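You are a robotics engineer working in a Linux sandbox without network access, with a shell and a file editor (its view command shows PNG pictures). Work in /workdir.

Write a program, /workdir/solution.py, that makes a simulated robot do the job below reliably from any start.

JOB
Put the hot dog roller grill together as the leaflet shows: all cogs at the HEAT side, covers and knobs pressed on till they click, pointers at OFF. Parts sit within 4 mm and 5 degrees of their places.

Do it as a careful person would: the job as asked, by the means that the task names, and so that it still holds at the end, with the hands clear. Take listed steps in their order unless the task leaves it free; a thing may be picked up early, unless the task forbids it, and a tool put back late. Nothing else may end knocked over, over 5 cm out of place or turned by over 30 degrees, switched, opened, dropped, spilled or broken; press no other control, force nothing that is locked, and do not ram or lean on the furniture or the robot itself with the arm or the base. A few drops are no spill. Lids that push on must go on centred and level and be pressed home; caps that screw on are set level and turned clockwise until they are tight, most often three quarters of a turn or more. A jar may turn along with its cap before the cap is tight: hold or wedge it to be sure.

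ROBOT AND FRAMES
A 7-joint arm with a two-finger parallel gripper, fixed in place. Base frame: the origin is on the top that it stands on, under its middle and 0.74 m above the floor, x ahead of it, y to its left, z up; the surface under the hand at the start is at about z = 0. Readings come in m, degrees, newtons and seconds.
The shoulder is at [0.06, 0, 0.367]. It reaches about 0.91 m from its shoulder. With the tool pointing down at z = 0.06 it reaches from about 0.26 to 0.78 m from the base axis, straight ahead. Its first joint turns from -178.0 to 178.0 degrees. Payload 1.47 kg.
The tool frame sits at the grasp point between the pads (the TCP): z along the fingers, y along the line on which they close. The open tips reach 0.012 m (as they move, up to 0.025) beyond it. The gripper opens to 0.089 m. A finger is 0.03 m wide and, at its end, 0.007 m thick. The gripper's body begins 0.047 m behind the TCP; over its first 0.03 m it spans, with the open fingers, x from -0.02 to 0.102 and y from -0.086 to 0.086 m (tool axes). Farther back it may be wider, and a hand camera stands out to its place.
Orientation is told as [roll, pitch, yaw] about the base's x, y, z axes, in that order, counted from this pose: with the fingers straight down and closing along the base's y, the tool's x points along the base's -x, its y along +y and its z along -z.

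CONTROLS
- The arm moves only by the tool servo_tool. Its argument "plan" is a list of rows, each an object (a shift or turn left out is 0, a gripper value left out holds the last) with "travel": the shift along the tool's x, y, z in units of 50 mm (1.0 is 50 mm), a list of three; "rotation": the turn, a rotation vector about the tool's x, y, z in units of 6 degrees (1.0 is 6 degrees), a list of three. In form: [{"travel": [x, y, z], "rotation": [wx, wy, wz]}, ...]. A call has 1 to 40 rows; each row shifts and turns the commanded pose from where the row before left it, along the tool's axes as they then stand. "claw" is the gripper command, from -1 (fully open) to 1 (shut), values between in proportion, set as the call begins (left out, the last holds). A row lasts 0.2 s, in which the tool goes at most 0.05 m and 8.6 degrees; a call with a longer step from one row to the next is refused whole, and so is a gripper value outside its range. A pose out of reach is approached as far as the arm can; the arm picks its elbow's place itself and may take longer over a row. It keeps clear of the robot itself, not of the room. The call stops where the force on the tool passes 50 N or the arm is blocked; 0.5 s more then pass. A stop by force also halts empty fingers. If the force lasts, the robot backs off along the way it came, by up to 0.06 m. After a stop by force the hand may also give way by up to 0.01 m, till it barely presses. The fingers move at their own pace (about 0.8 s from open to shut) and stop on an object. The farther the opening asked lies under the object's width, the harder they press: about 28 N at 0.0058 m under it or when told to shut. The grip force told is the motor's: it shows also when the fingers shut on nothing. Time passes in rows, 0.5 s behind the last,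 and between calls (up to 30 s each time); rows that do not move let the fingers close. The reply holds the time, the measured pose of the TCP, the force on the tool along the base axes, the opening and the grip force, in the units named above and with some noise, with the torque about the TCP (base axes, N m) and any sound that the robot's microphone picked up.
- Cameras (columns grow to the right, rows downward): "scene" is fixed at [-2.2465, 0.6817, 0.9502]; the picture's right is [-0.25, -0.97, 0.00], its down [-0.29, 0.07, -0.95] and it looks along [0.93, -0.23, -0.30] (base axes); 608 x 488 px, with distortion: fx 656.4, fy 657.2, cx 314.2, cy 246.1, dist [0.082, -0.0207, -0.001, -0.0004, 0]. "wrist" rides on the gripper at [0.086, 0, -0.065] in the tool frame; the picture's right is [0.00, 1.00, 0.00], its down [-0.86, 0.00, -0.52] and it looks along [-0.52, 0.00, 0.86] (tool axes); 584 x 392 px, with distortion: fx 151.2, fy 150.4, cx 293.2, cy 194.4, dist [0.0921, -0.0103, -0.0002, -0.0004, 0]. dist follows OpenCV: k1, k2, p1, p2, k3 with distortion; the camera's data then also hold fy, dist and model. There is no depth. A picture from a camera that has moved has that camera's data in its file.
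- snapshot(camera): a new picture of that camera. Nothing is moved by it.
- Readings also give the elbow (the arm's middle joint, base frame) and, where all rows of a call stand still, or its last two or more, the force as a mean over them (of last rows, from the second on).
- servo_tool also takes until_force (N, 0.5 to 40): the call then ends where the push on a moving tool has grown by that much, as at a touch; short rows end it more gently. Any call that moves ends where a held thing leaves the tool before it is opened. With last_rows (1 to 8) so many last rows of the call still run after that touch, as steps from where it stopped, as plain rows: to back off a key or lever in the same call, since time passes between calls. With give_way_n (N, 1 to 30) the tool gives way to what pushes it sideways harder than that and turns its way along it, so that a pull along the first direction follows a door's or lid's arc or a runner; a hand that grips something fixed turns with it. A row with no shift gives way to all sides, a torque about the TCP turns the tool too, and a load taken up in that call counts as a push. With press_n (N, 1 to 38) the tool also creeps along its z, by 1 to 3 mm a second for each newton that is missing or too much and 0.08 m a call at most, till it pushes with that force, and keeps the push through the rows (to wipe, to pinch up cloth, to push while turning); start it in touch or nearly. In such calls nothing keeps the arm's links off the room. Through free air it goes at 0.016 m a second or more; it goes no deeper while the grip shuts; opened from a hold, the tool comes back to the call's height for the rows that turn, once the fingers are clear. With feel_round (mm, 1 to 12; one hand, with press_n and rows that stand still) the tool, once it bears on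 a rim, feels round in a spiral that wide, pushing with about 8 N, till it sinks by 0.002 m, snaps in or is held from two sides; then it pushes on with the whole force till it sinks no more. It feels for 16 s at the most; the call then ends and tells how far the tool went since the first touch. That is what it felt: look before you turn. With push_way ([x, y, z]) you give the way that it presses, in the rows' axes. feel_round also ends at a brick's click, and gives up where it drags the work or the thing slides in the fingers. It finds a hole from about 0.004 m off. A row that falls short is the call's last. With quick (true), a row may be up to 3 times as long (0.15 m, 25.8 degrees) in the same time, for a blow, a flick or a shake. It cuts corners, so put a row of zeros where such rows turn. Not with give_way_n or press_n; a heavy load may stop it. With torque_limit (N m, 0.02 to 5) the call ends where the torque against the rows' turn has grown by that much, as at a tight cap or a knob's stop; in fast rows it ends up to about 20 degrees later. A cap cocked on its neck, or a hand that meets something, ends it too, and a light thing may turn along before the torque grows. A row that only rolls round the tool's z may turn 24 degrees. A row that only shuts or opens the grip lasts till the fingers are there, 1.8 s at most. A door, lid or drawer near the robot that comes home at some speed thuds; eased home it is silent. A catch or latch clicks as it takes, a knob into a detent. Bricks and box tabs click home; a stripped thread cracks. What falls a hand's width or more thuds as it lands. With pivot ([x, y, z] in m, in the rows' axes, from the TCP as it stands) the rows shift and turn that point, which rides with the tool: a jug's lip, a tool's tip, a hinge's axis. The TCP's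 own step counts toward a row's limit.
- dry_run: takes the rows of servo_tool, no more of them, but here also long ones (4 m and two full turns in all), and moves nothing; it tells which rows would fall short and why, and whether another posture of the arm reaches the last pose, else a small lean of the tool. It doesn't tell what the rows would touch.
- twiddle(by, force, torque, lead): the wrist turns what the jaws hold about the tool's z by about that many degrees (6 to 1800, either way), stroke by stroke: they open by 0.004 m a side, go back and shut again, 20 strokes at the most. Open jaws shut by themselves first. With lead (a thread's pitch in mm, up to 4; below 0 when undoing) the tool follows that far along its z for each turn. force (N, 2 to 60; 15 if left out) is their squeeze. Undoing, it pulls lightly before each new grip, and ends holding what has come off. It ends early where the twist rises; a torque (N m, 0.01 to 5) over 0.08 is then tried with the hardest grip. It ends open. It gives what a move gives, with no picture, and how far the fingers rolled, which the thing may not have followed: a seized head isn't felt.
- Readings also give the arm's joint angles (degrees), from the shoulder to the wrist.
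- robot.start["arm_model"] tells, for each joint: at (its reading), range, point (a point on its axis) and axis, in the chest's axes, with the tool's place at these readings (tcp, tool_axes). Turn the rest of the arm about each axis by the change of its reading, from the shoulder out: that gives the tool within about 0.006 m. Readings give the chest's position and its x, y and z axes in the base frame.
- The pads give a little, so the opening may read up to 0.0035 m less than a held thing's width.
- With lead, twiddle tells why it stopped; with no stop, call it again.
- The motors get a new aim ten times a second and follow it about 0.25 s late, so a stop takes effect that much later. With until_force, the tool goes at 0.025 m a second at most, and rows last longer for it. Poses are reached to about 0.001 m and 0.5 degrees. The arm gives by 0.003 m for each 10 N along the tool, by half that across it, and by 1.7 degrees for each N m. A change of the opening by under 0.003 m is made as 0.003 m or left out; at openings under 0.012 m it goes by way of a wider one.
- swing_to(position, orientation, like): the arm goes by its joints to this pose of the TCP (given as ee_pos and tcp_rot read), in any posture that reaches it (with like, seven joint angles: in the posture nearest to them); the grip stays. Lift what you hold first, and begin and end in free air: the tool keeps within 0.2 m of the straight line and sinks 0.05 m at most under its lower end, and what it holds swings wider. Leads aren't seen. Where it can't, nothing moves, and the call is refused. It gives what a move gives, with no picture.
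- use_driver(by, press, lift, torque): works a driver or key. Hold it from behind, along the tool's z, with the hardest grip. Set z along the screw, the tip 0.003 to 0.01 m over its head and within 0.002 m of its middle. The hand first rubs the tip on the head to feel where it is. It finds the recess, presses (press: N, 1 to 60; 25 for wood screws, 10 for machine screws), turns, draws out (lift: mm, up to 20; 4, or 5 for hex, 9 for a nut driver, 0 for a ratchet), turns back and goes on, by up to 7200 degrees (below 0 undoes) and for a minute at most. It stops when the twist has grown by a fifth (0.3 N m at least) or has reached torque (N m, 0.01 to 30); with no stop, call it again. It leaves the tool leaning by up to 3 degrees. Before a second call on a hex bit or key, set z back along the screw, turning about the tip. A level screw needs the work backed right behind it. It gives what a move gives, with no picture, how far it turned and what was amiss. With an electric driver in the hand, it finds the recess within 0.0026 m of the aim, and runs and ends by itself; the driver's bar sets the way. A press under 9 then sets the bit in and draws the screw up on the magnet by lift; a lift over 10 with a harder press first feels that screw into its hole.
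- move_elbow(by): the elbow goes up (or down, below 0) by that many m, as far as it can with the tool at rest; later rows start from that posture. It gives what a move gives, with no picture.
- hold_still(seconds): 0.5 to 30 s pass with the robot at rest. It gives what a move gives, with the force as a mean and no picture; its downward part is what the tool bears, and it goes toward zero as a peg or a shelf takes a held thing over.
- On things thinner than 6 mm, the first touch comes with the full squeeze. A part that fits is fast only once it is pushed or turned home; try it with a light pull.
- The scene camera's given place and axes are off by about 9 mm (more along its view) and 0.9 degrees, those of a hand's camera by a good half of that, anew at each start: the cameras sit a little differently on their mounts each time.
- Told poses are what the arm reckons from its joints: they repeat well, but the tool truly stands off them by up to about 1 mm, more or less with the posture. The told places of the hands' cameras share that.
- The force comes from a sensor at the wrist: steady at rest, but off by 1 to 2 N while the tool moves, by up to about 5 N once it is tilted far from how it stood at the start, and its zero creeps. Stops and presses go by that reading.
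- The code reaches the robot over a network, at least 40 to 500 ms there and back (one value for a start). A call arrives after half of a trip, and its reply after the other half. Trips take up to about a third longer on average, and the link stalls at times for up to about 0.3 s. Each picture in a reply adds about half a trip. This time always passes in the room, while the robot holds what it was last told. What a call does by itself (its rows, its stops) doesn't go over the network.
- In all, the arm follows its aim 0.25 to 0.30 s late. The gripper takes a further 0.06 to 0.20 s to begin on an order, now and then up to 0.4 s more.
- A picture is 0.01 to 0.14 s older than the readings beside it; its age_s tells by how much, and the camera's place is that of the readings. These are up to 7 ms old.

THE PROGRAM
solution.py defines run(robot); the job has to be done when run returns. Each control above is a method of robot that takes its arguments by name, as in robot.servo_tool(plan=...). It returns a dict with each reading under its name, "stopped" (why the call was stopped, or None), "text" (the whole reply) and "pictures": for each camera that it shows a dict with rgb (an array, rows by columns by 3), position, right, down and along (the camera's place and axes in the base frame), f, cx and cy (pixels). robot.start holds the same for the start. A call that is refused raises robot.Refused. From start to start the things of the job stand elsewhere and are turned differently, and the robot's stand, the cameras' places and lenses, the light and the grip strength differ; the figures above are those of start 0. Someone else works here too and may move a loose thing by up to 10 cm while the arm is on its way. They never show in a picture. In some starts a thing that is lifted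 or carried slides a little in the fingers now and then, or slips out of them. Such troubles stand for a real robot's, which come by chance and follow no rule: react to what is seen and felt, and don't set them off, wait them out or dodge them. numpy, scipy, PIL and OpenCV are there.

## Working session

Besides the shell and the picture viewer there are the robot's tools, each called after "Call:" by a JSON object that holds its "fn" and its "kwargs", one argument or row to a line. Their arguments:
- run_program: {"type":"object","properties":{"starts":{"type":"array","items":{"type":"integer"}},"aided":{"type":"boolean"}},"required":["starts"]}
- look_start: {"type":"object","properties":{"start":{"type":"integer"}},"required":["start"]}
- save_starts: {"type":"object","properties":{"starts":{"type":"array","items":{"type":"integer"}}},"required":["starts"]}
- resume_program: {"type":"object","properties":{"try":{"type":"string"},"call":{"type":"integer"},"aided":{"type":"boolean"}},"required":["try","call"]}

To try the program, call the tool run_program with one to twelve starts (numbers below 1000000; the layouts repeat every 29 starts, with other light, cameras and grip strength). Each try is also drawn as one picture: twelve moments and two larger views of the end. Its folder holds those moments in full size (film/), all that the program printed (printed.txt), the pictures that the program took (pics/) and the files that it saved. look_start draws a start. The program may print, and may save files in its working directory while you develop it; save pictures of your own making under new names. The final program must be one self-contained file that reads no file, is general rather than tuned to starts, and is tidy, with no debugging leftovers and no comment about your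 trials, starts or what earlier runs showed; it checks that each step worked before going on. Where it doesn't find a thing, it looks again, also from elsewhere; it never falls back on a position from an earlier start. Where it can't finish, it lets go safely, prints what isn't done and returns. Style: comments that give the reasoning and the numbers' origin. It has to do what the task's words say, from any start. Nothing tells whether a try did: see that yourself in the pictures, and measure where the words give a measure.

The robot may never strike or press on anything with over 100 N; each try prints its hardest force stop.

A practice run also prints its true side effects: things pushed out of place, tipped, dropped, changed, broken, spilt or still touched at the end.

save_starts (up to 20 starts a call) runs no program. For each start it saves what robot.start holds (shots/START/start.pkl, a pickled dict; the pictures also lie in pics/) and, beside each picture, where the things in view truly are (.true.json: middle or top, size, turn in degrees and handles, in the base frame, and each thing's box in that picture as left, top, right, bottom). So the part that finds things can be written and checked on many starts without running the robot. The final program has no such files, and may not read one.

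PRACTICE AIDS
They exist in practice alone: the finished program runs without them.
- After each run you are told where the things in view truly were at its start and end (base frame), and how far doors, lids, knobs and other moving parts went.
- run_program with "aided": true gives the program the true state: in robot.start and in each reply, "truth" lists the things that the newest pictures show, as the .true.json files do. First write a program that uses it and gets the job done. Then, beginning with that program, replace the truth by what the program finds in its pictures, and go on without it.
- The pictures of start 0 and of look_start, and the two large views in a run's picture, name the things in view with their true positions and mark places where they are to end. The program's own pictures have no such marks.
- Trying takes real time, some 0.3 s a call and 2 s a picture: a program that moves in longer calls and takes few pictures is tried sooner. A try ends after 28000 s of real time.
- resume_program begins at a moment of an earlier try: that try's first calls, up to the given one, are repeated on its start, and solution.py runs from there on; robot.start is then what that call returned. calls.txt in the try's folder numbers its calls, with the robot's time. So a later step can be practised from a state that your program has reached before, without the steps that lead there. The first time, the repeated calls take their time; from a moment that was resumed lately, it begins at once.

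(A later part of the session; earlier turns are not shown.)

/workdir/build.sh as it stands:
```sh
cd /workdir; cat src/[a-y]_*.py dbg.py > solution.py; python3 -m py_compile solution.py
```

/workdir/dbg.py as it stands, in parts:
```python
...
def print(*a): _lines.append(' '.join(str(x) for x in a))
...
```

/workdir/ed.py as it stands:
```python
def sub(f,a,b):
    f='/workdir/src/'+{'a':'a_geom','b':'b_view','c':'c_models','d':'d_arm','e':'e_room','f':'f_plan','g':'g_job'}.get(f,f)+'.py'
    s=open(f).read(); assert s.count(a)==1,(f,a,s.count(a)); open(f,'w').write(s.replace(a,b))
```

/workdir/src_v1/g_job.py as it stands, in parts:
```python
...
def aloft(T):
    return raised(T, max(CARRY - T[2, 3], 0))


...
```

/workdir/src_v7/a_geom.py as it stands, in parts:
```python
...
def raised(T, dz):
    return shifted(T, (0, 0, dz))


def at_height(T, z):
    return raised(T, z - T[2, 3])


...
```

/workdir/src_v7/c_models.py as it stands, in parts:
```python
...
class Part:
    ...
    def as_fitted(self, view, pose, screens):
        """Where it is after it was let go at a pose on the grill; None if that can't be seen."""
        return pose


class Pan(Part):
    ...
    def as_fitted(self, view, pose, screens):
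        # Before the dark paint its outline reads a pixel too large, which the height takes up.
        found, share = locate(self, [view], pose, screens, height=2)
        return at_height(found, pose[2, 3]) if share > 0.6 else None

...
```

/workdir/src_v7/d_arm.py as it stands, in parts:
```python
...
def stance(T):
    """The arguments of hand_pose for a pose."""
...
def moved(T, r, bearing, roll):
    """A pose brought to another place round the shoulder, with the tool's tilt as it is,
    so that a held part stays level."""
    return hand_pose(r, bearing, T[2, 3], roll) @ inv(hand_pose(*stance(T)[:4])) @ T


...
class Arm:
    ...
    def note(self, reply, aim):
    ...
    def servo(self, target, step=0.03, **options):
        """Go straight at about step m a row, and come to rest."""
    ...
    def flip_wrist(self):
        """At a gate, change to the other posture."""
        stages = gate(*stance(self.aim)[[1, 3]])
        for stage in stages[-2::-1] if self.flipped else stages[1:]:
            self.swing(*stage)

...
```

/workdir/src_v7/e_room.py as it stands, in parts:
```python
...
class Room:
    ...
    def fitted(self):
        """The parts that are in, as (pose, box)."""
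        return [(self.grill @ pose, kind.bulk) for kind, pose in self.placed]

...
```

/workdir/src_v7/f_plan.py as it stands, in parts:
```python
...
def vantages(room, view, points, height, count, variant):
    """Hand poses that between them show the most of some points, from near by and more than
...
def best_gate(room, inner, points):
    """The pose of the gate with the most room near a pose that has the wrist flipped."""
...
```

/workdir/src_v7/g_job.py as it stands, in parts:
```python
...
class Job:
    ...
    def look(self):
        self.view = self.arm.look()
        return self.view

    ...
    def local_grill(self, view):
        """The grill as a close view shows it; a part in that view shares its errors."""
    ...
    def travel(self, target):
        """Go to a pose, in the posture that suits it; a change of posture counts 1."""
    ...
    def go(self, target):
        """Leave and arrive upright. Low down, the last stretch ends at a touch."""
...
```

```bash
cd /workdir; cut -c1-900 runs/049_start158/trace.txt
```

```text
  #1 move_ by=0.3 t725 [509.5 -15.0 210.0] [0.1 0.1 103.2] F[-0.3 -0.4 -0.2] M[0.05 -0.05 0.00] g31.2 q[-67 15 67 130 -20 46 89]  {'out of reach, approached as far as the arm can': 'row 1'}
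time_s: 725.2 | ee_pos: [0.5095, -0.015, 0.21] | tcp_rot: [0.1, 0.1, 103.2] | force: [-0.3, -0.4, -0.2] | moment: [0.05, -0.05, 0.0] | finger_gap: 0.0312 | grasp_force: 27.9 | joint angles: [-67.4, 15.0, 66.7, 130.1, -19.6, 45.6, 89.4] | elbow: [0.1408, -0.07, 0.645] | out of reach, approached as far as the arm can: row 1 | chest position: [0.0001, -0.0001, 0.367] | chest axes: [[1.0, 0.0, 0.0], [0.0, 1.0, 0.0], [0.0, 0.0, 1.0]]
  #2 move_ by=0.3 t726 [509.4 -14.8 209.9] [0.1 0.1 103.2] F[-0.5 -0.4 -0.3] M[0.05 -0.06 0.00] g31.2 q[-57 11 56 130 -13 44 84]  {'out of reach, approached as far as the arm can': 'row 1'}
time_s: 726.5 | ee_pos: [0.5094, -0.0148, 0.2099] | tcp_rot: [0.1, 0.1, 103.2] | force: [-0.5, -0.4, -0.3] | moment: [0.05, -0.06, 0.0] | finger_gap: 0.0312 | grasp_force: 27.9 | joint angles: [-56.7, 10.6, 55.6, 130.5, -12.7, 44.3, 84.3] | elbow: [0.1419, -0.046, 0.6499] | out of reach, approached as far as the arm can: row 1 | chest position: [0.0001, -0.0001, 0.367] | chest axes: [[1.0, 0.0, 0.0], [0.0, 1.0, 0.0], [0.0, 0.0, 1.0]]
  #3 move_ by=0.3 t728 [509.5 -14.8 209.9] [0.1 0.1 103.2] F[-0.4 -0.5 -0.2] M[0.05 -0.05 0.00] g31.2 q[-57 11 56 130 -13 44 84]  {'out of reach, approached as far as the arm can': 'row 1'}
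time_s: 727.5 | ee_pos: [0.5095, -0.0148, 0.2099] | tcp_rot: [0.1, 0.1, 103.2] | force: [-0.4, -0.5, -0.2] | moment: [0.05, -0.05, 0.0] | finger_gap: 0.0312 | grasp_force: 28.3 | joint angles: [-56.8, 10.6, 55.6, 130.4, -12.7, 44.3, 84.3] | elbow: [0.1419, -0.046, 0.6499] | out of reach, approached as far as the arm can: row 1 | chest position: [0.0001, -0.0001, 0.367] | chest axes: [[1.0, 0.0, 0.0], [0.0, 1.0, 0.0], [0.0, 0.0, 1.0]]
[ -2.   6.   0. 131.   0.  43.  75.]
  #4 swing  t730 [509.5 -14.5 209.5] [0.1 0.3 103.3] F[-0.2 -0.4 -0.2] M[0.04 -0.02 0.01] g31.2 q[-2 6 -0 131 -0 43 75]  
  #5 swing  t730 [509.5 -14.6 209.4] [0.1 0.3 103.3] F[-0.1 -0.3 -0.3] M[0.03 -0.01 0.00] g31.2 q[-2 6 0 131 -0 43 75]  
cpu 1.15977032
```

```bash
cd /workdir; python3 - <<'E'
from ed import sub
sub('d','''        """Bear down for 2 s. The arm bends sideways as it pushes, so it gives way to the sides."""
''','''        """Bear down for 2 s. The arm bends sideways as it pushes, so it gives way to the sides.
        With the wrist flipped it is too stiff to hold a force, so it creeps up to it."""
        if self.flipped:
            return self.servo(raised(self.aim, -0.012), 0.0005, until_force=force)
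''')
sub('d','''            if like[3] < 176 and not self.flipped:
                if min(''','''            if like[3] < 176 and not self.flipped:
                if abs(self.state['joint angles'][2]) > 60:
                    self.note(self.robot.move_elbow(by=0.3), self.aim)
                if min(''')
sub('g','''            self.go(best_gate(self.room, arm.aim if arm.flipped else target, points))
            arm.flip_wrist()
''','''            entry = best_gate(self.room, arm.aim if arm.flipped else target, points)
            if self.held and not arm.flipped:
                # Lower down, the gate's lean would line up joints 5 and 7.
                self.go(moved(at_height(arm.aim, entry[2, 3]), *stance(entry)[[0, 1, 3]]))
            self.go(entry)
            arm.flip_wrist()
''')
sub('g','''        views = []
        for pose in poses:
            self.travel(pose)
            views.append(self.look())
        kind, goal''','''        views = list(self.views_from(poses))
        kind, goal''')
sub('g','''    def begin(self, attempt):''','''    def views_from(self, poses):
        """The views from those of some poses that the hand gets to."""
        for pose in poses:
            with contextlib.suppress(Trouble):
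                self.travel(pose)
                yield self.look()

    def begin(self, attempt):''')
sub('g','''        for vantage in [aloft(self.arm.aim)] + vantages(room, self.view, marks, 0.19, 2, self.surveys):
            try:
                self.travel(vantage)
            except Trouble:
                continue
            place = self.local_grill(self.look()) @ goal
            pose = kind.as_fitted(self.view, place, room.fitted())
''','''        for view in self.views_from([aloft(self.arm.aim)] + vantages(room, self.view, marks, 0.19, 2, self.surveys)):
            place = self.local_grill(view) @ goal
            pose = kind.as_fitted(view, place, room.fitted())
''')
E
sh build.sh; grep -n "def survey" -A22 src/g_job.py
```

```text
70:    def survey(self, around=None, fallen=False):
71-        """Look over the table in reach, or round a pose, from other places each time. A fallen
72-        part is also looked for on top of other things."""
73-        room = self.room
74-        points = np.dstack([room.ground.points[..., :2], room.heights()])[::8, ::8].reshape(-1, 3)
75-        middle, reach = (SHOULDER, 0.86) if around is None else (around[:3, 3], 0.2)
76-        points = points[(distance(points, *room.table) < 0)
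77-                        & (np.linalg.norm((points - middle)[:, :2], axis=1) < reach)]
78-        self.surveys += 1
79-        poses = vantages(room, self.view, points, *((0.28, 6) if around is None else (0.22, 4)), self.surveys)
80-        print('  survey', around is None, [tuple(float(x) for x in stance(T)[[0, 1, 3]].round(2)) for T in poses])  # DEV
81-        views = list(self.views_from(poses))
82-        kind, goal = STEPS[len(room.placed)]
83-        strays = room.stray(views, kind, goal, middle) if fallen and self.missing(kind) else ()
84-        room.take_stock(views, self.wanted, middle, reach + 0.1, strays)
85-
86-    def refind_grill(self):
87-        """It stands loose, so it may have been moved."""
88-        room = self.room
89-        r, bearing = polar(room.grill)
90-        self.travel(hand_pose(max(r, 0.28), bearing, 0.28))
91-        view, screens = self.look(), room.fitted()
92-        grill, share = fit([view], grill_edges, room.grill, (3, 3, 0, 0, 0, 1), (4, 3, 2), screens)
```

```bash
cd /workdir; python3 - <<'E'
from ed import sub
sub('g','''            except (Trouble, self.arm.robot.Refused) as trouble:
                print(f'Trouble with the {kind.name}: {trouble}.')
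''','''            except (Trouble, self.arm.robot.Refused, ValueError) as trouble:
                # A fit raises ValueError where a picture gives it nothing to go on.
                print(f'Trouble with the {kind.name}: {trouble}.')
                if isinstance(trouble, ValueError): print('EXC', __import__('traceback').format_exc())  # DEV
''')
E
sh build.sh; cat sm.sh
```

```text
# short summary of runs
for d in "$@"; do for f in /workdir/runs/$d*/trace.txt; do echo "--- $(basename $(dirname $f))"; grep -E "^==|Trouble|DROP|FINAL|Not done|felt|plan (park|drag)|RESULT.*False False|REFUSED" $f | awk '/^==/{p=$NF;next}{print "["p"] "$0}' | sed 's/Trouble with the //' | cut -c1-210 | uniq -c | sed 's/^ *1 //'; done; done
```

Call:
{"fn": "run_program", "kwargs": {
  "starts": [203,205,206,210,212,213,214,217,218,219,221,224],
  "aided": true
}}

```text
start 203: the program ran to its end; ended at 711 s after 400 calls; force stops 0; side effects: none; picture: runs/050_start203/film.png
truly, at the start (base frame, m): roller grill middle [0.408, 0.031, 0.055], turned -42.0 degrees; drip pan middle [0.491, -0.246, 0.009], turned 132.0 degrees; roller middle [0.187, 0.366, 0.024], turned 33.0 degrees; roller middle [0.213, 0.326, 0.024], turned -147.0 degrees; roller middle [0.238, 0.288, 0.024], turned 33.0 degrees; roller middle [0.264, 0.249, 0.024], turned 33.0 degrees; roller middle [0.29, 0.208, 0.024], turned -147.0 degrees; bearing cover middle [0.728, -0.168, 0.008], turned 76.0 degrees; control knob middle [0.627, -0.308, 0.01], turned 84.0 degrees; bearing cover middle [0.836, -0.081, 0.008], turned -142.0 degrees; control knob middle [0.576, -0.38, 0.01], turned -129.0 degrees; grill leaflet middle [0.616, 0.22, 0.133], turned -45.0 degrees
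truly, at the end (base frame, m): roller grill middle [0.408, 0.031, 0.055], turned -42.0 degrees; drip pan middle [0.429, 0.053, 0.059], turned 138.0 degrees; roller middle [0.477, 0.107, 0.086], turned -42.0 degrees; roller middle [0.405, 0.027, 0.086], turned -42.0 degrees; roller middle [0.43, 0.053, 0.086], turned -42.0 degrees; roller middle [0.453, 0.081, 0.086], turned -42.0 degrees; roller middle [0.381, -0.001, 0.086], turned -42.0 degrees; bearing cover middle [0.339, 0.134, 0.108], turned 138.0 degrees; control knob middle [0.273, 0.008, 0.06], turned -42.0 degrees; bearing cover middle [0.518, -0.027, 0.108], turned 138.0 degrees; control knob middle [0.399, -0.106, 0.06], turned -42.0 degrees; grill leaflet middle [0.616, 0.22, 0.133], turned -45.0 degrees; drying cradle middle [0.238, 0.288, 0.012], turned -57.0 degrees

start 205: the program ran to its end; ended at 774 s after 417 calls; force stops 0; side effects: none; picture: runs/050_start205/film.png
truly, at the start (base frame, m): roller grill middle [0.45, -0.018, 0.055], turned -50.0 degrees; drip pan middle [0.644, -0.462, 0.009], turned -163.0 degrees; roller middle [0.171, 0.296, 0.024], turned 43.0 degrees; roller middle [0.203, 0.26, 0.024], turned -137.0 degrees; roller middle [0.234, 0.227, 0.024], turned 43.0 degrees; roller middle [0.266, 0.192, 0.024], turned 43.0 degrees; roller middle [0.298, 0.157, 0.024], turned -137.0 degrees; bearing cover middle [0.709, -0.143, 0.008], turned 47.0 degrees; control knob middle [0.605, -0.302, 0.01], turned -51.0 degrees; bearing cover middle [0.758, -0.109, 0.008], turned 46.0 degrees; control knob middle [0.796, -0.264, 0.01], turned -114.0 degrees; grill leaflet middle [0.65, 0.185, 0.133], turned -45.0 degrees
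truly, at the end (base frame, m): roller grill middle [0.45, -0.018, 0.055], turned -50.0 degrees; drip pan middle [0.474, 0.001, 0.059], turned 130.0 degrees; roller middle [0.474, 0.001, 0.086], turned -50.0 degrees; roller middle [0.419, -0.046, 0.086], turned -50.0 degrees; roller middle [0.447, -0.022, 0.086], turned -50.0 degrees; roller middle [0.502, 0.024, 0.086], turned -50.0 degrees; roller middle [0.529, 0.047, 0.086], turned -50.0 degrees; bearing cover middle [0.396, 0.093, 0.108], turned 130.0 degrees; control knob middle [0.313, -0.023, 0.06], turned -49.0 degrees; bearing cover middle [0.551, -0.09, 0.108], turned -50.0 degrees; control knob middle [0.423, -0.153, 0.06], turned -49.0 degrees; grill leaflet middle [0.65, 0.185, 0.133], turned -45.0 degrees; drying cradle middle [0.237, 0.223, 0.012], turned -48.0 degrees

start 206: the program ran to its end; ended at 789 s after 401 calls; force stops 0; side effects: none; picture: runs/050_start206/film.png
truly, at the start (base frame, m): roller grill middle [0.264, -0.27, 0.055], turned -94.0 degrees; drip pan middle [0.147, -0.557, 0.009], turned 67.0 degrees; roller middle [0.27, 0.156, 0.024], turned -4.0 degrees; roller middle [0.266, 0.108, 0.024], turned 176.0 degrees; roller middle [0.263, 0.062, 0.024], turned -4.0 degrees; roller middle [0.259, 0.015, 0.024], turned -4.0 degrees; roller middle [0.255, -0.033, 0.024], turned 176.0 degrees; bearing cover middle [0.333, -0.539, 0.008], turned -6.0 degrees; control knob middle [0.159, -0.715, 0.01], turned 94.0 degrees; bearing cover middle [0.528, -0.604, 0.008], turned 16.0 degrees; control knob middle [0.242, -0.734, 0.01], turned -130.0 degrees; grill leaflet middle [0.544, -0.233, 0.133], turned -92.0 degrees
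truly, at the end (base frame, m): roller grill middle [0.264, -0.27, 0.055], turned -94.0 degrees; drip pan middle [0.294, -0.273, 0.059], turned 86.0 degrees; roller middle [0.222, -0.268, 0.086], turned -94.0 degrees; roller middle [0.366, -0.278, 0.086], turned -94.0 degrees; roller middle [0.329, -0.276, 0.086], turned -94.0 degrees; roller middle [0.294, -0.273, 0.086], turned -94.0 degrees; roller middle [0.258, -0.27, 0.086], turned -94.0 degrees; bearing cover middle [0.303, -0.153, 0.108], turned 86.0 degrees; control knob middle [0.162, -0.177, 0.06], turned -95.0 degrees; bearing cover middle [0.285, -0.392, 0.108], turned 86.0 degrees; control knob middle [0.15, -0.347, 0.06], turned -94.0 degrees; grill leaflet middle [0.544, -0.233, 0.133], turned -92.0 degrees; drying cradle middle [0.263, 0.059, 0.012], turned -94.0 degrees

start 210: the program ran to its end; ended at 792 s after 426 calls; force stops 0; side effects: none; picture: runs/050_start210/film.png
truly, at the start (base frame, m): roller grill middle [0.295, -0.256, 0.055], turned -90.0 degrees; drip pan middle [0.129, -0.566, 0.009], turned -93.0 degrees; roller middle [0.212, 0.147, 0.024], turned 29.0 degrees; roller middle [0.236, 0.105, 0.024], turned -151.0 degrees; roller middle [0.258, 0.065, 0.024], turned 29.0 degrees; roller middle [0.281, 0.024, 0.024], turned 29.0 degrees; roller middle [0.305, -0.018, 0.024], turned -151.0 degrees; bearing cover middle [0.33, -0.571, 0.008], turned 3.0 degrees; control knob middle [0.27, -0.61, 0.01], turned 3.0 degrees; bearing cover middle [0.554, -0.615, 0.008], turned -40.0 degrees; control knob middle [0.259, -0.677, 0.01], turned 9.0 degrees; drying cradle middle [0.258, 0.065, 0.012], turned -61.0 degrees; grill leaflet middle [0.588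, -0.236, 0.133], turned -91.0 degrees
truly, at the end (base frame, m): roller grill middle [0.295, -0.256, 0.055], turned -90.0 degrees; drip pan middle [0.324, -0.257, 0.059], turned -90.0 degrees; roller middle [0.397, -0.256, 0.086], turned -90.0 degrees; roller middle [0.253, -0.256, 0.086], turned -90.0 degrees; roller middle [0.288, -0.255, 0.086], turned -90.0 degrees; roller middle [0.361, -0.256, 0.086], turned -90.0 degrees; roller middle [0.325, -0.257, 0.086], turned -90.0 degrees; bearing cover middle [0.325, -0.136, 0.108], turned 89.0 degrees; control knob middle [0.187, -0.17, 0.06], turned -90.0 degrees; bearing cover middle [0.324, -0.375, 0.108], turned 90.0 degrees; control knob middle [0.186, -0.34, 0.06], turned -92.0 degrees; grill leaflet middle [0.588, -0.236, 0.133], turned -91.0 degrees; drying cradle middle [0.255, 0.07, 0.012], turned -62.0 degrees

start 212: the program ran to its end; ended at 1018 s after 517 calls; force stops 0; side effects: none; picture: runs/050_start212/film.png
truly, at the start (base frame, m): roller grill middle [0.266, -0.125, 0.055], turned -90.0 degrees; drip pan middle [0.118, -0.439, 0.009], turned 95.0 degrees; roller middle [0.292, 0.258, 0.024], turned -11.0 degrees; roller middle [0.282, 0.211, 0.024], turned 169.0 degrees; roller middle [0.274, 0.166, 0.024], turned -11.0 degrees; roller middle [0.265, 0.119, 0.024], turned -11.0 degrees; roller middle [0.255, 0.072, 0.024], turned 169.0 degrees; bearing cover middle [0.336, -0.392, 0.008], turned -160.0 degrees; control knob middle [0.221, -0.612, 0.01], turned 157.0 degrees; bearing cover middle [0.451, -0.505, 0.008], turned -167.0 degrees; control knob middle [0.355, -0.636, 0.01], turned -30.0 degrees; grill leaflet middle [0.537, -0.132, 0.133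], turned -92.0 degrees
truly, at the end (base frame, m): roller grill middle [0.265, -0.125, 0.055], turned -90.0 degrees; drip pan middle [0.296, -0.125, 0.059], turned 90.0 degrees; roller middle [0.368, -0.125, 0.086], turned -90.0 degrees; roller middle [0.332, -0.125, 0.086], turned -90.0 degrees; roller middle [0.296, -0.125, 0.086], turned -90.0 degrees; roller middle [0.259, -0.125, 0.086], turned -90.0 degrees; roller middle [0.223, -0.125, 0.086], turned -90.0 degrees; bearing cover middle [0.295, -0.005, 0.108], turned -90.0 degrees; control knob middle [0.158, -0.21, 0.06], turned -90.0 degrees; bearing cover middle [0.296, -0.245, 0.108], turned -90.0 degrees; control knob middle [0.157, -0.04, 0.06], turned -90.0 degrees; grill leaflet middle [0.537, -0.132, 0.133], turned -92.0 degrees; drying cradle middle [0.272, 0.157, 0.012], turned -101.0 degrees

start 213: the program ran to its end; ended at 863 s after 467 calls; force stops 0; side effects: none; picture: runs/050_start213/film.png
truly, at the start (base frame, m): roller grill middle [0.42, 0.023, 0.055], turned -41.0 degrees; drip pan middle [0.436, -0.306, 0.009], turned 137.0 degrees; roller middle [0.166, 0.321, 0.024], turned 34.0 degrees; roller middle [0.193, 0.28, 0.024], turned -146.0 degrees; roller middle [0.218, 0.242, 0.024], turned 34.0 degrees; roller middle [0.244, 0.203, 0.024], turned 34.0 degrees; roller middle [0.271, 0.163, 0.024], turned -146.0 degrees; bearing cover middle [0.688, -0.139, 0.008], turned 52.0 degrees; control knob middle [0.626, -0.254, 0.01], turned 140.0 degrees; bearing cover middle [0.841, -0.1, 0.008], turned -173.0 degrees; control knob middle [0.676, -0.311, 0.01], turned -118.0 degrees
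truly, at the end (base frame, m): roller grill middle [0.42, 0.023, 0.055], turned -41.0 degrees; drip pan middle [0.44, 0.045, 0.059], turned 139.0 degrees; roller middle [0.489, 0.099, 0.086], turned -41.0 degrees; roller middle [0.465, 0.072, 0.086], turned -41.0 degrees; roller middle [0.44, 0.045, 0.086], turned -41.0 degrees; roller middle [0.417, 0.018, 0.086], turned -41.0 degrees; roller middle [0.393, -0.009, 0.086], turned -42.0 degrees; bearing cover middle [0.35, 0.125, 0.108], turned 139.0 degrees; control knob middle [0.413, -0.114, 0.06], turned -41.0 degrees; bearing cover middle [0.53, -0.033, 0.108], turned 139.0 degrees; control knob middle [0.285, -0.002, 0.06], turned -44.0 degrees; grill leaflet middle [0.578, 0.242, 0.133], turned -42.0 degrees; drying cradle middle [0.218, 0.243, 0.012], turned -56.0 degrees

start 214: the program ran to its end; ended at 725 s after 394 calls; force stops 0; side effects: none; picture: runs/050_start214/film.png
truly, at the start (base frame, m): roller grill middle [0.458, 0.009, 0.055], turned -131.0 degrees; drip pan middle [0.21, -0.136, 0.009], turned 19.0 degrees; roller middle [0.74, 0.298, 0.024], turned -51.0 degrees; roller middle [0.703, 0.267, 0.024], turned 129.0 degrees; roller middle [0.667, 0.238, 0.024], turned -51.0 degrees; roller middle [0.631, 0.208, 0.024], turned -51.0 degrees; roller middle [0.593, 0.178, 0.024], turned 129.0 degrees; bearing cover middle [0.305, -0.254, 0.008], turned -46.0 degrees; control knob middle [0.069, -0.32, 0.01], turned -119.0 degrees; bearing cover middle [0.353, -0.285, 0.008], turned -50.0 degrees; control knob middle [0.224, -0.432, 0.01], turned -133.0 degrees; grill leaflet middle [0.645, -0.192, 0.133], turned -135.0 degrees; drying cradle middle [0.667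, 0.238, 0.012], turned -141.0 degrees
truly, at the end (base frame, m): roller grill middle [0.458, 0.009, 0.055], turned -131.0 degrees; drip pan middle [0.48, -0.011, 0.059], turned 49.0 degrees; roller middle [0.426, 0.037, 0.086], turned -131.0 degrees; roller middle [0.453, 0.013, 0.086], turned -131.0 degrees; roller middle [0.48, -0.011, 0.086], turned -131.0 degrees; roller middle [0.507, -0.034, 0.086], turned -131.0 degrees; roller middle [0.535, -0.058, 0.086], turned -131.0 degrees; bearing cover middle [0.401, -0.1, 0.108], turned -131.0 degrees; control knob middle [0.32, 0.017, 0.06], turned -131.0 degrees; bearing cover middle [0.559, 0.079, 0.108], turned -131.0 degrees; control knob middle [0.433, 0.145, 0.06], turned -131.0 degrees; grill leaflet middle [0.645, -0.192, 0.133], turned -135.0 degrees; drying cradle middle [0.667, 0.239, 0.012], turned -141.0 degrees

start 217: the program ran to its end; ended at 898 s after 438 calls; force stops 0; side effects: none; picture: runs/050_start217/film.png
truly, at the start (base frame, m): roller grill middle [0.299, 0.235, 0.055], turned -88.0 degrees; drip pan middle [0.213, -0.033, 0.009], turned -88.0 degrees; roller middle [0.201, 0.637, 0.024], turned 19.0 degrees; roller middle [0.217, 0.591, 0.024], turned -161.0 degrees; roller middle [0.232, 0.548, 0.024], turned 19.0 degrees; roller middle [0.247, 0.503, 0.024], turned 19.0 degrees; roller middle [0.262, 0.458, 0.024], turned -161.0 degrees; bearing cover middle [0.387, -0.087, 0.008], turned -173.0 degrees; control knob middle [0.246, -0.16, 0.01], turned -155.0 degrees; bearing cover middle [0.451, -0.078, 0.008], turned -3.0 degrees; control knob middle [0.114, -0.26, 0.01], turned 66.0 degrees; grill leaflet middle [0.596, 0.191, 0.133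], turned -88.0 degrees
truly, at the end (base frame, m): roller grill middle [0.299, 0.235, 0.055], turned -88.0 degrees; drip pan middle [0.328, 0.237, 0.059], turned 92.0 degrees; roller middle [0.365, 0.237, 0.086], turned -88.0 degrees; roller middle [0.329, 0.236, 0.086], turned -88.0 degrees; roller middle [0.293, 0.236, 0.086], turned -88.0 degrees; roller middle [0.257, 0.234, 0.086], turned -88.0 degrees; roller middle [0.401, 0.239, 0.086], turned -88.0 degrees; bearing cover middle [0.324, 0.356, 0.108], turned -88.0 degrees; control knob middle [0.188, 0.316, 0.06], turned -87.0 degrees; bearing cover middle [0.333, 0.117, 0.108], turned 92.0 degrees; control knob middle [0.194, 0.147, 0.06], turned -89.0 degrees; grill leaflet middle [0.596, 0.191, 0.133], turned -88.0 degrees; drying cradle middle [0.231, 0.548, 0.012], turned -71.0 degrees

start 218: the program ran to its end; ended at 900 s after 412 calls; force stops 0; side effects: none; picture: runs/050_start218/film.png
truly, at the start (base frame, m): roller grill middle [0.33, 0.226, 0.055], turned -90.0 degrees; drip pan middle [0.244, -0.051, 0.009], turned 67.0 degrees; roller middle [0.207, 0.633, 0.024], turned 30.0 degrees; roller middle [0.231, 0.591, 0.024], turned -150.0 degrees; roller middle [0.254, 0.551, 0.024], turned 30.0 degrees; roller middle [0.277, 0.51, 0.024], turned 30.0 degrees; roller middle [0.301, 0.469, 0.024], turned -150.0 degrees; bearing cover middle [0.387, -0.046, 0.008], turned 1.0 degrees; control knob middle [0.191, -0.222, 0.01], turned -21.0 degrees; bearing cover middle [0.495, -0.179, 0.008], turned 175.0 degrees; control knob middle [0.389, -0.216, 0.01], turned -9.0 degrees; drying cradle middle [0.254, 0.551, 0.012], turned -60.0 degrees; grill leaflet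 middle [0.589, 0.204, 0.133], turned -89.0 degrees
truly, at the end (base frame, m): roller grill middle [0.33, 0.226, 0.055], turned -90.0 degrees; drip pan middle [0.36, 0.227, 0.059], turned 90.0 degrees; roller middle [0.396, 0.227, 0.086], turned -90.0 degrees; roller middle [0.359, 0.225, 0.086], turned -90.0 degrees; roller middle [0.287, 0.226, 0.086], turned -90.0 degrees; roller middle [0.323, 0.226, 0.086], turned -90.0 degrees; roller middle [0.432, 0.226, 0.086], turned -90.0 degrees; bearing cover middle [0.36, 0.106, 0.108], turned 90.0 degrees; control knob middle [0.221, 0.141, 0.06], turned -88.0 degrees; bearing cover middle [0.359, 0.346, 0.108], turned -90.0 degrees; control knob middle [0.221, 0.311, 0.06], turned -86.0 degrees; grill leaflet middle [0.589, 0.204, 0.133], turned -89.0 degrees; drying cradle middle [0.255, 0.547, 0.012], turned -60.0 degrees

start 219: the program ran to its end; ended at 1021 s after 465 calls; force stops 0; side effects: none; picture: runs/050_start219/film.png
truly, at the start (base frame, m): roller grill middle [0.28, 0.256, 0.055], turned -94.0 degrees; drip pan middle [0.22, 0.01, 0.009], turned -90.0 degrees; roller middle [0.268, 0.68, 0.024], turned -23.0 degrees; roller middle [0.25, 0.636, 0.024], turned 157.0 degrees; roller middle [0.232, 0.594, 0.024], turned -23.0 degrees; roller middle [0.214, 0.55, 0.024], turned -23.0 degrees; roller middle [0.195, 0.506, 0.024], turned 157.0 degrees; bearing cover middle [0.355, -0.058, 0.008], turned -8.0 degrees; control knob middle [0.146, -0.235, 0.01], turned -86.0 degrees; bearing cover middle [0.412, -0.015, 0.008], turned 0.0 degrees; control knob middle [0.275, -0.155, 0.01], turned -102.0 degrees; grill leaflet middle [0.542, 0.27, 0.133], turned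 -90.0 degrees
truly, at the end (base frame, m): roller grill middle [0.28, 0.256, 0.055], turned -94.0 degrees; drip pan middle [0.31, 0.255, 0.059], turned 86.0 degrees; roller middle [0.238, 0.259, 0.086], turned -94.0 degrees; roller middle [0.274, 0.257, 0.086], turned -94.0 degrees; roller middle [0.31, 0.254, 0.086], turned -94.0 degrees; roller middle [0.346, 0.252, 0.086], turned -94.0 degrees; roller middle [0.382, 0.249, 0.086], turned -94.0 degrees; bearing cover middle [0.317, 0.373, 0.108], turned 86.0 degrees; bearing cover middle [-0.001, 0.294, 0.008], turned 91.0 degrees; control knob middle [0.275, -0.155, 0.01], turned -102.0 degrees; grill leaflet middle [0.542, 0.27, 0.133], turned -90.0 degrees; drying cradle middle [0.233, 0.598, 0.012], turned -113.0 degrees

start 221: the program ran to its end; ended at 200 s after 73 calls; force stops 0; side effects: none; picture: runs/050_start221/film.png
truly, at the start (base frame, m): roller grill middle [0.304, 0.214, 0.055], turned -93.0 degrees; drip pan middle [0.237, -0.081, 0.009], turned -107.0 degrees; roller middle [0.263, 0.627, 0.024], turned -19.0 degrees; roller middle [0.248, 0.581, 0.024], turned 161.0 degrees; roller middle [0.233, 0.538, 0.024], turned -19.0 degrees; roller middle [0.218, 0.493, 0.024], turned -19.0 degrees; roller middle [0.202, 0.448, 0.024], turned 161.0 degrees; bearing cover middle [0.393, -0.06, 0.008], turned -6.0 degrees; control knob middle [0.182, -0.276, 0.01], turned -145.0 degrees; bearing cover middle [0.489, -0.101, 0.008], turned -4.0 degrees; control knob middle [0.25, -0.252, 0.01], turned -103.0 degrees; grill leaflet middle [0.58, 0.265, 0.133], turned -90.0 degrees
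truly, at the end (base frame, m): roller grill middle [0.304, 0.214, 0.055], turned -93.0 degrees; drip pan middle [0.184, -0.082, 0.009], turned -110.0 degrees; roller middle [0.263, 0.627, 0.024], turned -19.0 degrees; roller middle [0.248, 0.581, 0.024], turned 161.0 degrees; roller middle [0.233, 0.538, 0.024], turned -19.0 degrees; roller middle [0.218, 0.493, 0.024], turned -19.0 degrees; roller middle [0.202, 0.448, 0.024], turned 161.0 degrees; bearing cover middle [0.393, -0.06, 0.008], turned -6.0 degrees; control knob middle [0.182, -0.276, 0.01], turned -145.0 degrees; bearing cover middle [0.489, -0.101, 0.008], turned -4.0 degrees; control knob middle [0.25, -0.252, 0.01], turned -103.0 degrees; grill leaflet middle [0.58, 0.265, 0.133], turned -90.0 degrees; drying cradle middle [0.233, 0.537, 0.012], turned -109.0 degrees

start 224: the program ran to its end; ended at 772 s after 401 calls; force stops 0; side effects: none; picture: runs/050_start224/film.png
truly, at the start (base frame, m): roller grill middle [0.278, -0.285, 0.055], turned -86.0 degrees; drip pan middle [0.175, -0.538, 0.009], turned 5.0 degrees; roller middle [0.301, 0.125, 0.024], turned -17.0 degrees; roller middle [0.287, 0.079, 0.024], turned 163.0 degrees; roller middle [0.273, 0.035, 0.024], turned -17.0 degrees; roller middle [0.259, -0.01, 0.024], turned -17.0 degrees; roller middle [0.245, -0.056, 0.024], turned 163.0 degrees; bearing cover middle [0.376, -0.569, 0.008], turned 13.0 degrees; control knob middle [0.172, -0.674, 0.01], turned -51.0 degrees; bearing cover middle [0.537, -0.655, 0.008], turned 32.0 degrees; control knob middle [0.264, -0.705, 0.01], turned 15.0 degrees; grill leaflet middle [0.558, -0.277, 0.133], turned -87.0 degrees; drying cradle middle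 [0.273, 0.035, 0.012], turned -107.0 degrees
truly, at the end (base frame, m): roller grill middle [0.278, -0.285, 0.055], turned -86.0 degrees; drip pan middle [0.307, -0.284, 0.059], turned 4.0 degrees; roller middle [0.381, -0.278, 0.086], turned -86.0 degrees; roller middle [0.309, -0.284, 0.086], turned -86.0 degrees; roller middle [0.344, -0.281, 0.086], turned -86.0 degrees; roller middle [0.273, -0.286, 0.086], turned -86.0 degrees; roller middle [0.236, -0.289, 0.086], turned -86.0 degrees; bearing cover middle [0.3, -0.163, 0.108], turned 94.0 degrees; control knob middle [0.165, -0.208, 0.06], turned -86.0 degrees; bearing cover middle [0.317, -0.403, 0.108], turned 94.0 degrees; control knob middle [0.177, -0.377, 0.06], turned -86.0 degrees; grill leaflet middle [0.558, -0.277, 0.133], turned -87.0 degrees; drying cradle middle [0.273, 0.034, 0.012], turned -107.0 degrees
```

```bash
cd /workdir; sh sm.sh 050
```

```text
--- 050_start203
[8]   plan drag [0.78 -5.92 0.04 0.00 25.00 0.00] [0.70 -7.84 0.04 -1.92 24.99 0.84]
[9] control knob: it is not where it was seen.
[10] FINAL ok 1/0 1/0 1/0 2/0 1/0 1/0 0/0 1/0 1/0 0/0
--- 050_start205
[4] roller: it slipped out of the fingers.
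[4]   DROPPED roller from [173 294 40] grill frame [-417 -11 40] [([0.172, 0.295, 0.023], 42.0, 13, [0.004, 0.042]), ([0.205, 0.259, 0.023], -138.0, 3, [0.007, 0.04])]
[10] FINAL ok 1/0 1/0 1/0 1/0 1/0 1/0 0/0 1/0 1/1 1/1
--- 050_start206
[6] roller: it is not where it was seen.
[10] FINAL ok 1/0 1/0 1/0 1/0 0/0 1/0 1/0 1/0 1/-1 1/0
--- 050_start210
[8]   plan drag [0.78 -51.18 0.04 90.00 25.00 -0.00] [0.69 -51.18 0.04 90.00 25.00 -0.00]
[10] control knob: it slipped out of the fingers.
[10]   DROPPED control knob from [259 -676 55] grill frame [421 -35 55] [([0.259, -0.677, 0.01], 8.0, 0, [0.0, 0.02]), ([0.187, -0.17, 0.06], -90.0, 0, [0.05, 0.07])]
[10] FINAL ok 1/0 0/0 0/0 1/0 2/0 0/0 0/-1 1/0 1/0 1/-2
--- 050_start212
[6] roller: it slipped out of the fingers.
[6]   DROPPED roller from [254 72 43] grill frame [-197 -11 43] [([0.254, 0.064, 0.023], 169.0, 56, [0.001, 0.045]), ([0.259, -0.125, 0.086], -90.0, 11, [0.067, 0.105])]
[10] control knob: it slipped out of the fingers.
[10]   DROPPED control knob from [153 -320 54] grill frame [194 -113 54] [([0.177, -0.369, 0.01], -83.0, 180, [0.0, 0.02]), ([0.157, -0.04, 0.06], -90.0, 0, [0.05, 0.07])]
[10]   plan park [0.39 -72.45 0.03 2.55 0.00 0.00] [0.49 -70.00 0.03 0.00 55.00 -0.00]
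[10] control knob: it is not where it was seen.
[10] FINAL ok 1/0 1/0 1/0 1/0 0/0 0/0 0/0 1/0 0/0 1/0
--- 050_start213
[1] drip pan: it is not where it was seen.
[2] roller: it slipped out of the fingers.
[2]   DROPPED roller from [317 263 68] grill frame [-236 111 68] [([0.322, 0.281, 0.041], -15.0, 121, [-0.001, 0.083]), ([0.245, 0.203, 0.023], 34.0, 5, [0.006, 0.041])]
[2]   plan park [0.38 49.48 0.07 -115.33 0.82 -0.30] [0.49 72.22 0.03 -107.78 3.05 -9.52]
[8]   plan drag [0.78 -7.24 0.04 -90.00 25.00 0.00] [0.69 -7.24 0.04 -90.00 25.00 0.00]
[10] FINAL ok 1/0 2/0 2/0 0/0 1/0 0/-1 1/0 0/0 1/-3 1/0
--- 050_start214
[10] control knob: it is not to be seen.
[10]   #335 swing_to REFUSED it found no way there; nothing moved
[10] FINAL ok 1/0 0/0 1/0 0/0 0/0 1/0 1/0 2/0 1/0 2/0
--- 050_start217
[6] roller: it slipped out of the fingers.
[6]   DROPPED roller from [248 503 68] grill frame [-269 -41 68] [([0.247, 0.504, 0.023], 19.0, 34, [0.001, 0.045]), ([0.293, 0.235, 0.086], -88.0, 11, [0.067, 0.105])]
[10] FINAL ok 1/0 1/0 0/0 0/0 2/0 1/0 1/0 1/0 0/1 1/-1
--- 050_start218
[10] control knob: it slipped out of the fingers.
[10]   DROPPED control knob from [376 -263 143] grill frame [488 46 143] [([0.391, -0.282, 0.01], 21.0, 0, [0.0, 0.02]), ([0.221, 0.311, 0.06], -86.0, 0, [0.05, 0.07])]
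[10] FINAL ok 1/0 0/0 1/0 1/0 1/0 1/0 1/0 0/0 1/4 1/2
--- 050_start219
[3] roller: it slipped out of the fingers.
[3]   DROPPED roller from [214 552 44] grill frame [-291 -84 44] [([0.214, 0.552, 0.023], -22.0, 11, [0.004, 0.042]), ([0.232, 0.595, 0.024], -23.0, 2, [0.007, 0.04])]
[5] roller: it slipped out of the fingers.
[5]   DROPPED roller from [252 641 68] grill frame [-382 -52 68] [([0.252, 0.64, 0.023], 157.0, 11, [0.004, 0.042]), ([0.269, 0.684, 0.023], -23.0, 4, [0.006, 0.041])]
[8] bearing cover: the grill is not where it was.
[8]   plan park [0.29 27.62 0.13 31.30 0.57 0.84] [0.31 85.22 0.03 -4.78 0.00 0.00]
     11 [8] bearing cover: the arm met something.
[8] Not done: bearing cover, control knob, control knob
[8] FINAL BAD 1/0 1/0 1/0 1/0 1/0 0/0 1/0 239/0 515/-8 355/-8
--- 050_start221
[1] drip pan: it is not where it was seen.
[1]   #37 swing_to REFUSED it found no way there; nothing moved
[1]   #41 swing_to REFUSED it found no way there; nothing moved
      5 [1] drip pan: the way is blocked.
      6 [1] drip pan: there is no room to set it down.
[1] Not done: drip pan, roller, roller, roller, roller, roller, bearing cover, bearing cover, control knob, control knob
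[1] FINAL BAD 334/-17 321/-106 298/-106 277/-106 260/-106 248/-106 408/87 194/87 561/-10 394/-10
--- 050_start224
[8]   plan drag [0.81 -53.92 0.05 0.00 35.00 -0.00] [0.68 -53.92 0.05 0.00 35.00 -0.00]
[8]   felt 1.4 True
[10] FINAL ok 1/0 1/0 0/0 1/0 1/0 1/0 0/0 1/0 1/0 1/0
```

```bash
cd /workdir; grep -v "snap$" runs/050_start221/trace.txt | sed -n 14,125p | cut -c1-200
```

```text
first 0.8227146814404432
  #17 swing  t41 [311.1 212.5 239.9] [-0.1 0.0 -39.9] F[0.2 0.0 0.6] M[0.01 0.03 0.00] g88.7 q[40 -20 0 153 0 48 -100]  
  #18 servo plan=3 t42 [311.2 212.5 240.1] [-0.1 0.0 -40.0] F[0.4 -0.2 0.4] M[0.04 0.06 -0.01] g88.7 q[40 -20 0 153 0 48 -100]  
  #20 swing  t46 [311.1 212.4 239.7] [0.0 -0.1 -140.0] F[0.8 0.2 0.4] M[-0.03 0.11 0.00] g88.7 q[40 -20 1 153 0 48 -0]  
  #21 servo plan=3 t48 [311.1 212.5 239.7] [0.0 -0.1 -139.8] F[0.8 0.2 0.4] M[-0.03 0.12 0.00] g88.7 q[40 -20 1 153 0 48 -0]  
  #23 swing  t52 [311.0 212.4 239.6] [0.0 0.0 120.2] F[0.6 -0.2 0.9] M[0.04 0.09 0.01] g88.7 q[38 -20 2 153 1 48 99]  
  #24 servo plan=3 t53 [311.0 212.4 239.6] [0.0 0.0 120.3] F[0.6 -0.3 0.7] M[0.04 0.09 0.00] g88.7 q[38 -20 2 153 1 48 99]  
grill [0.3037 0.2142] -92.8 0.92 [-3.3  3.7 -1.5] [ 0.1  -0.29  0.  ]
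    stock bearing cover [ 0.393 -0.059  0.   ] 84 0.99
    stock bearing cover [ 0.489 -0.1    0.   ] 86 0.99
    stock roller [0.262 0.626 0.024] -19 0.75
    stock roller [0.232 0.538 0.024] -19 0.67
    stock roller [0.246 0.581 0.024] 161 0.65
    stock roller [0.491 0.36  0.014] 90 0.64
    stock roller [0.217 0.495 0.024] -18 0.63
    stock roller [0.201 0.448 0.024] 161 0.47
    stock drip pan [ 0.237 -0.081  0.   ] 73 0.89
    stock control knob [ 0.182 -0.275  0.   ] -64 0.96
    stock control knob [ 0.182 -0.275  0.   ] -62 0.96
    stock control knob [ 0.25  -0.251  0.   ] -20 0.95
    stock control knob [ 0.25  -0.251  0.   ] -14 0.95
  #26 swing  t75 [356.8 46.1 207.3] [0.1 -0.2 96.3] F[0.1 0.3 0.0] M[-0.04 0.01 0.00] g88.7 q[8 -22 0 160 0 42 92]  
  #27 swing  t77 [311.6 -104.8 174.9] [-0.1 -0.1 72.7] F[0.4 0.5 0.3] M[-0.06 0.06 0.00] g88.7 q[-22 -22 -0 168 -0 35 85]  
  #28 servo plan=11 until=8 t80 [311.5 -104.3 131.2] [-0.1 0.1 72.7] F[-0.1 0.3 0.7] M[-0.04 -0.02 0.00] g88.7 q[-22 -11 -0 169 -0 22 85]  
  refind [0.5 0.3 0. ] 0.1 1.0 0.94 TRUE[-0.8 -0.6 0.0] yaw0.3 tilt0
  plan fit [0.27 -22.34 0.03 84.94 0.00 0.00] [0.29 47.97 0.08 -39.20 0.00 0.00]
  #30 servo plan=1 claw=0.46 t83 [311.6 -104.3 131.2] [-0.1 0.1 72.7] F[-0.1 0.3 0.7] M[-0.05 -0.02 0.00] g23.6 q[-22 -11 -0 169 -0 22 85]  
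  #31 servo plan=5 t84 [311.5 -103.6 65.9] [-0.1 0.1 72.8] F[0.0 0.2 0.6] M[-0.03 0.01 0.00] g23.6 q[-22 8 -0 168 -0 4 85]  
  refind [ 0. -0.  0.] 0.0 1.0 0.5 TRUE[-17.5 49.8 0.0] yaw-2.7 tilt0
  #33 servo plan=6 t87 [311.0 -103.5 175.6] [-0.1 0.1 72.7] F[0.4 0.2 0.1] M[-0.03 0.06 -0.01] g23.6 q[-22 -23 -0 168 -0 35 85]  
  #34 servo plan=11 until=8 t90 [311.7 -103.5 130.8] [0.0 0.1 72.8] F[0.4 -0.1 0.4] M[0.02 0.05 0.00] g23.6 q[-22 -11 -0 169 -0 22 85]  
  refind [-14.8   6.3   0. ] 1.8 1.0 0.16 TRUE[-1.4 43.5 0.0] yaw-4.5 tilt0
Trouble with the drip pan: it is not where it was seen.
== drip pan 1
  survey False [(0.23, -43.0, 80.0), (0.23, -31.0, -10.0), (0.23, -19.0, 80.0), (0.23, -7.0, -100.0)]
  #36 servo plan=4 t93 [311.0 -103.2 176.3] [-0.1 0.1 72.7] F[0.2 0.0 0.3] M[-0.01 0.04 0.00] g23.6 q[-22 -23 -0 168 -0 35 85]  
  #37 swing_to REFUSED it found no way there; nothing moved
  #38 servo plan=6 t96 [230.7 -158.5 221.1] [0.1 0.1 57.0] F[0.0 0.1 0.4] M[-0.02 0.00 0.00] g23.6 q[-31 -44 -14 170 -12 53 90]  
  #39 servo plan=3 t98 [230.8 -158.6 221.2] [0.1 0.2 57.0] F[0.1 0.1 0.3] M[0.00 0.01 0.00] g23.6 q[-31 -44 -14 170 -12 53 90]  
  #41 swing_to REFUSED it found no way there; nothing moved
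  #42 servo plan=17 t103 [260.0 -119.8 221.1] [0.2 0.0 159.2] F[0.1 0.0 0.1] M[0.01 0.02 -0.01] g23.6 q[-5 -47 -29 170 -26 56 10]  
  #43 servo plan=3 t105 [259.9 -119.8 221.0] [0.2 0.0 159.2] F[0.2 0.0 0.1] M[0.01 0.02 -0.01] g23.6 q[-5 -47 -29 170 -26 56 10]  
  #45 swing  t108 [280.2 -76.3 219.6] [0.1 0.1 80.9] F[-0.1 0.4 0.8] M[-0.06 -0.01 0.00] g23.6 q[-8 -43 -13 171 -11 52 88]  
  #46 servo plan=3 t110 [280.2 -76.3 219.7] [0.1 0.1 81.1] F[0.0 0.4 0.6] M[-0.05 0.00 0.00] g23.6 q[-8 -43 -13 171 -11 52 88]  
  #48 swing  t114 [287.0 -52.6 219.7] [0.3 0.0 177.1] F[0.4 0.1 0.4] M[-0.02 0.07 0.00] g23.6 q[-13 -43 -0 171 -0 52 -10]  
  #49 swing  t116 [291.5 -28.7 219.9] [0.0 -0.1 -86.9] F[0.2 -0.3 0.3] M[0.05 0.03 0.00] g23.6 q[-7 -43 0 171 -0 52 -100]  
  #50 servo plan=3 t118 [291.6 -28.8 220.0] [0.1 -0.1 -87.0] F[0.3 -0.1 0.3] M[0.02 0.05 0.01] g23.6 q[-7 -43 0 171 -0 52 -100]  
    stock bearing cover [ 0.489 -0.1    0.   ] 86 0.99
    stock bearing cover [ 0.393 -0.059  0.   ] 84 0.98
    stock roller [ 0.187 -0.009  0.014] -20 0.42
    stock drip pan [ 0.184 -0.082  0.   ] 70 0.95
    stock control knob [ 0.25  -0.252  0.   ] -12 0.99
    stock control knob [ 0.182 -0.276  0.   ] -54 0.98
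  #52 swing  t130 [278.3 -70.6 197.0] [-0.2 0.0 171.4] F[0.9 0.2 0.3] M[-0.04 0.14 0.00] g23.6 q[-18 -40 -0 174 -0 46 -9]  
  #53 servo plan=17 t135 [257.8 -108.4 174.6] [0.0 0.0 70.5] F[0.3 0.5 0.8] M[-0.07 0.04 0.00] g23.6 q[-41 -37 17 176 15 41 71]  
  #54 servo plan=11 until=8 t138 [257.7 -108.2 131.0] [0.0 0.0 70.5] F[0.7 0.0 0.6] M[-0.01 0.11 0.00] g23.6 q[-41 -23 18 178 17 25 70]  
  refind [0.9 0.1 0. ] -0.1 1.0 0.97 TRUE[-0.9 -0.2 0.0] yaw-0.4 tilt0
  plan fit [0.23 -28.48 0.03 81.12 0.00 0.00] [0.29 47.97 0.08 -39.20 0.00 0.00]
  #56 servo plan=1 claw=0.46 t140 [257.8 -108.2 131.0] [0.0 0.1 70.5] F[0.7 -0.1 0.6] M[0.01 0.10 -0.01] g23.6 q[-41 -23 18 178 17 25 70]  
  #57 servo plan=5 t142 [257.6 -107.5 65.6] [0.0 0.0 70.5] F[0.0 0.1 0.5] M[-0.01 0.00 -0.01] g23.6 q[-33 4 -1 176 -14 -0 90]  
  refind [-0.2  0.1  0. ] 0.3 1.0 0.88 TRUE[-0.7 -0.3 0.0] yaw-0.7 tilt0
  #59 servo plan=3 t144 [257.7 -107.7 61.2] [0.0 0.1 70.5] F[0.4 0.2 0.6] M[-0.03 0.06 -0.01] g23.6 q[-28 6 -5 176 -14 -2 91]  
  #60 servo plan=8 until=5 t146 [258.1 -107.4 31.0] [0.0 0.1 70.5] F[0.4 -0.3 0.6] M[0.04 0.06 -0.01] g23.6 q[-24 18 -8 173 -12 -12 90]  
  #61 servo plan=1 claw=1.0 t148 [258.0 -107.5 30.9] [0.0 0.1 70.5] F[0.0 -0.6 1.3] M[0.24 0.00 -0.02] g2.8 q[-24 18 -8 173 -12 -12 90]  
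  #62 servo plan=6 t150 [257.9 -107.5 50.7] [-0.2 0.0 70.5] F[0.5 0.1 -0.4] M[-0.05 -0.01 -0.01] g2.8 q[-26 10 -7 175 -13 -6 90]  
  grip [-0.5  0.   0. ] [ 0. -0.  0.] 0.67 TRUE[1.1 -0.2 1.5] yaw-0.5 tilt1
Trouble with the drip pan: the way is blocked.
== drip pan 1
Trouble with the drip pan: the way is blocked.
== drip pan 1
Trouble with the drip pan: the way is blocked.
== drip pan 1
Trouble with the drip pan: the way is blocked.
== drip pan 1
Trouble with the drip pan: the way is blocked.
== drip pan 1
Trouble with the drip pan: there is no room to set it down.
== drip pan 1
Trouble with the drip pan: there is no room to set it down.
== drip pan 1
Trouble with the drip pan: there is no room to set it down.
== drip pan 1
Trouble with the drip pan: there is no room to set it down.
== drip pan 1
Trouble with the drip pan: there is no room to set it down.
== drip pan 1
Trouble with the drip pan: there is no room to set it down.
  #64 servo plan=9 until=4 t183 [258.4 -107.1 30.8] [0.0 0.1 70.6] F[1.1 0.6 0.5] M[-0.12 0.11 0.00] g2.8 q[-24 18 -8 173 -12 -12 90] stopped in row 6: TOUCH 
  #65 servo plan=1 claw=0.68 t185 [258.0 -107.2 30.8] [0.0 0.1 70.5] F[0.0 -0.1 0.5] M[0.03 0.01 0.00] g13.9 q[-24 18 -8 173 -12 -12 90]  
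  #66 servo plan=7 t187 [258.3 -107.2 75.5] [0.0 0.1 70.6] F[0.4 -0.2 0.4] M[0.03 0.07 -0.01] g13.9 q[-33 0 4 177 -2 3 82]  
  #67 servo plan=6 t189 [257.7 -107.9 174.6] [0.0 0.1 70.5] F[0.1 0.2 0.3] M[-0.03 0.02 -0.01] g13.9 q[-39 -37 14 176 13 40 72]  
  #68 swing  t192 [323.9 -143.1 239.8] [-0.2 0.0 151.5] F[0.4 0.0 0.2] M[-0.01 0.07 -0.01] g13.9 q[-27 -27 -2 158 -1 49 1]  
  #69 servo plan=3 t193 [323.9 -143.1 239.8] [-0.2 0.1 151.4] F[0.4 0.1 0.3] M[-0.01 0.06 0.00] g13.9 q[-27 -27 -2 158 -1 49 1]  
Not done: drip pan, roller, roller, roller, roller, roller, bearing cover, bearing cover, control knob, control knob
  #70 swing  t195 [370.6 35.9 240.3] [0.2 0.1 -173.6] F[0.1 -0.3 0.7] M[0.04 0.02 -0.01] g13.9 q[6 -24 1 156 0 48 0]  
  #71 swing  t197 [303.5 214.9 240.3] [0.1 -0.1 -138.4] F[0.4 -0.2 0.1] M[0.03 0.05 -0.01] g13.9 q[41 -21 0 153 0 48 -0]  
  #72 servo plan=3 t199 [303.8 214.4 240.3] [0.0 -0.1 -138.6] F[0.4 -0.1 0.3] M[0.01 0.05 -0.01] g13.9 q[41 -21 0 153 0 48 -0]  
FINAL BAD 334/-17 321/-106 298/-106 277/-106 260/-106 248/-106 408/87 194/87 561/-10 394/-10
cpu 82.998025131
```

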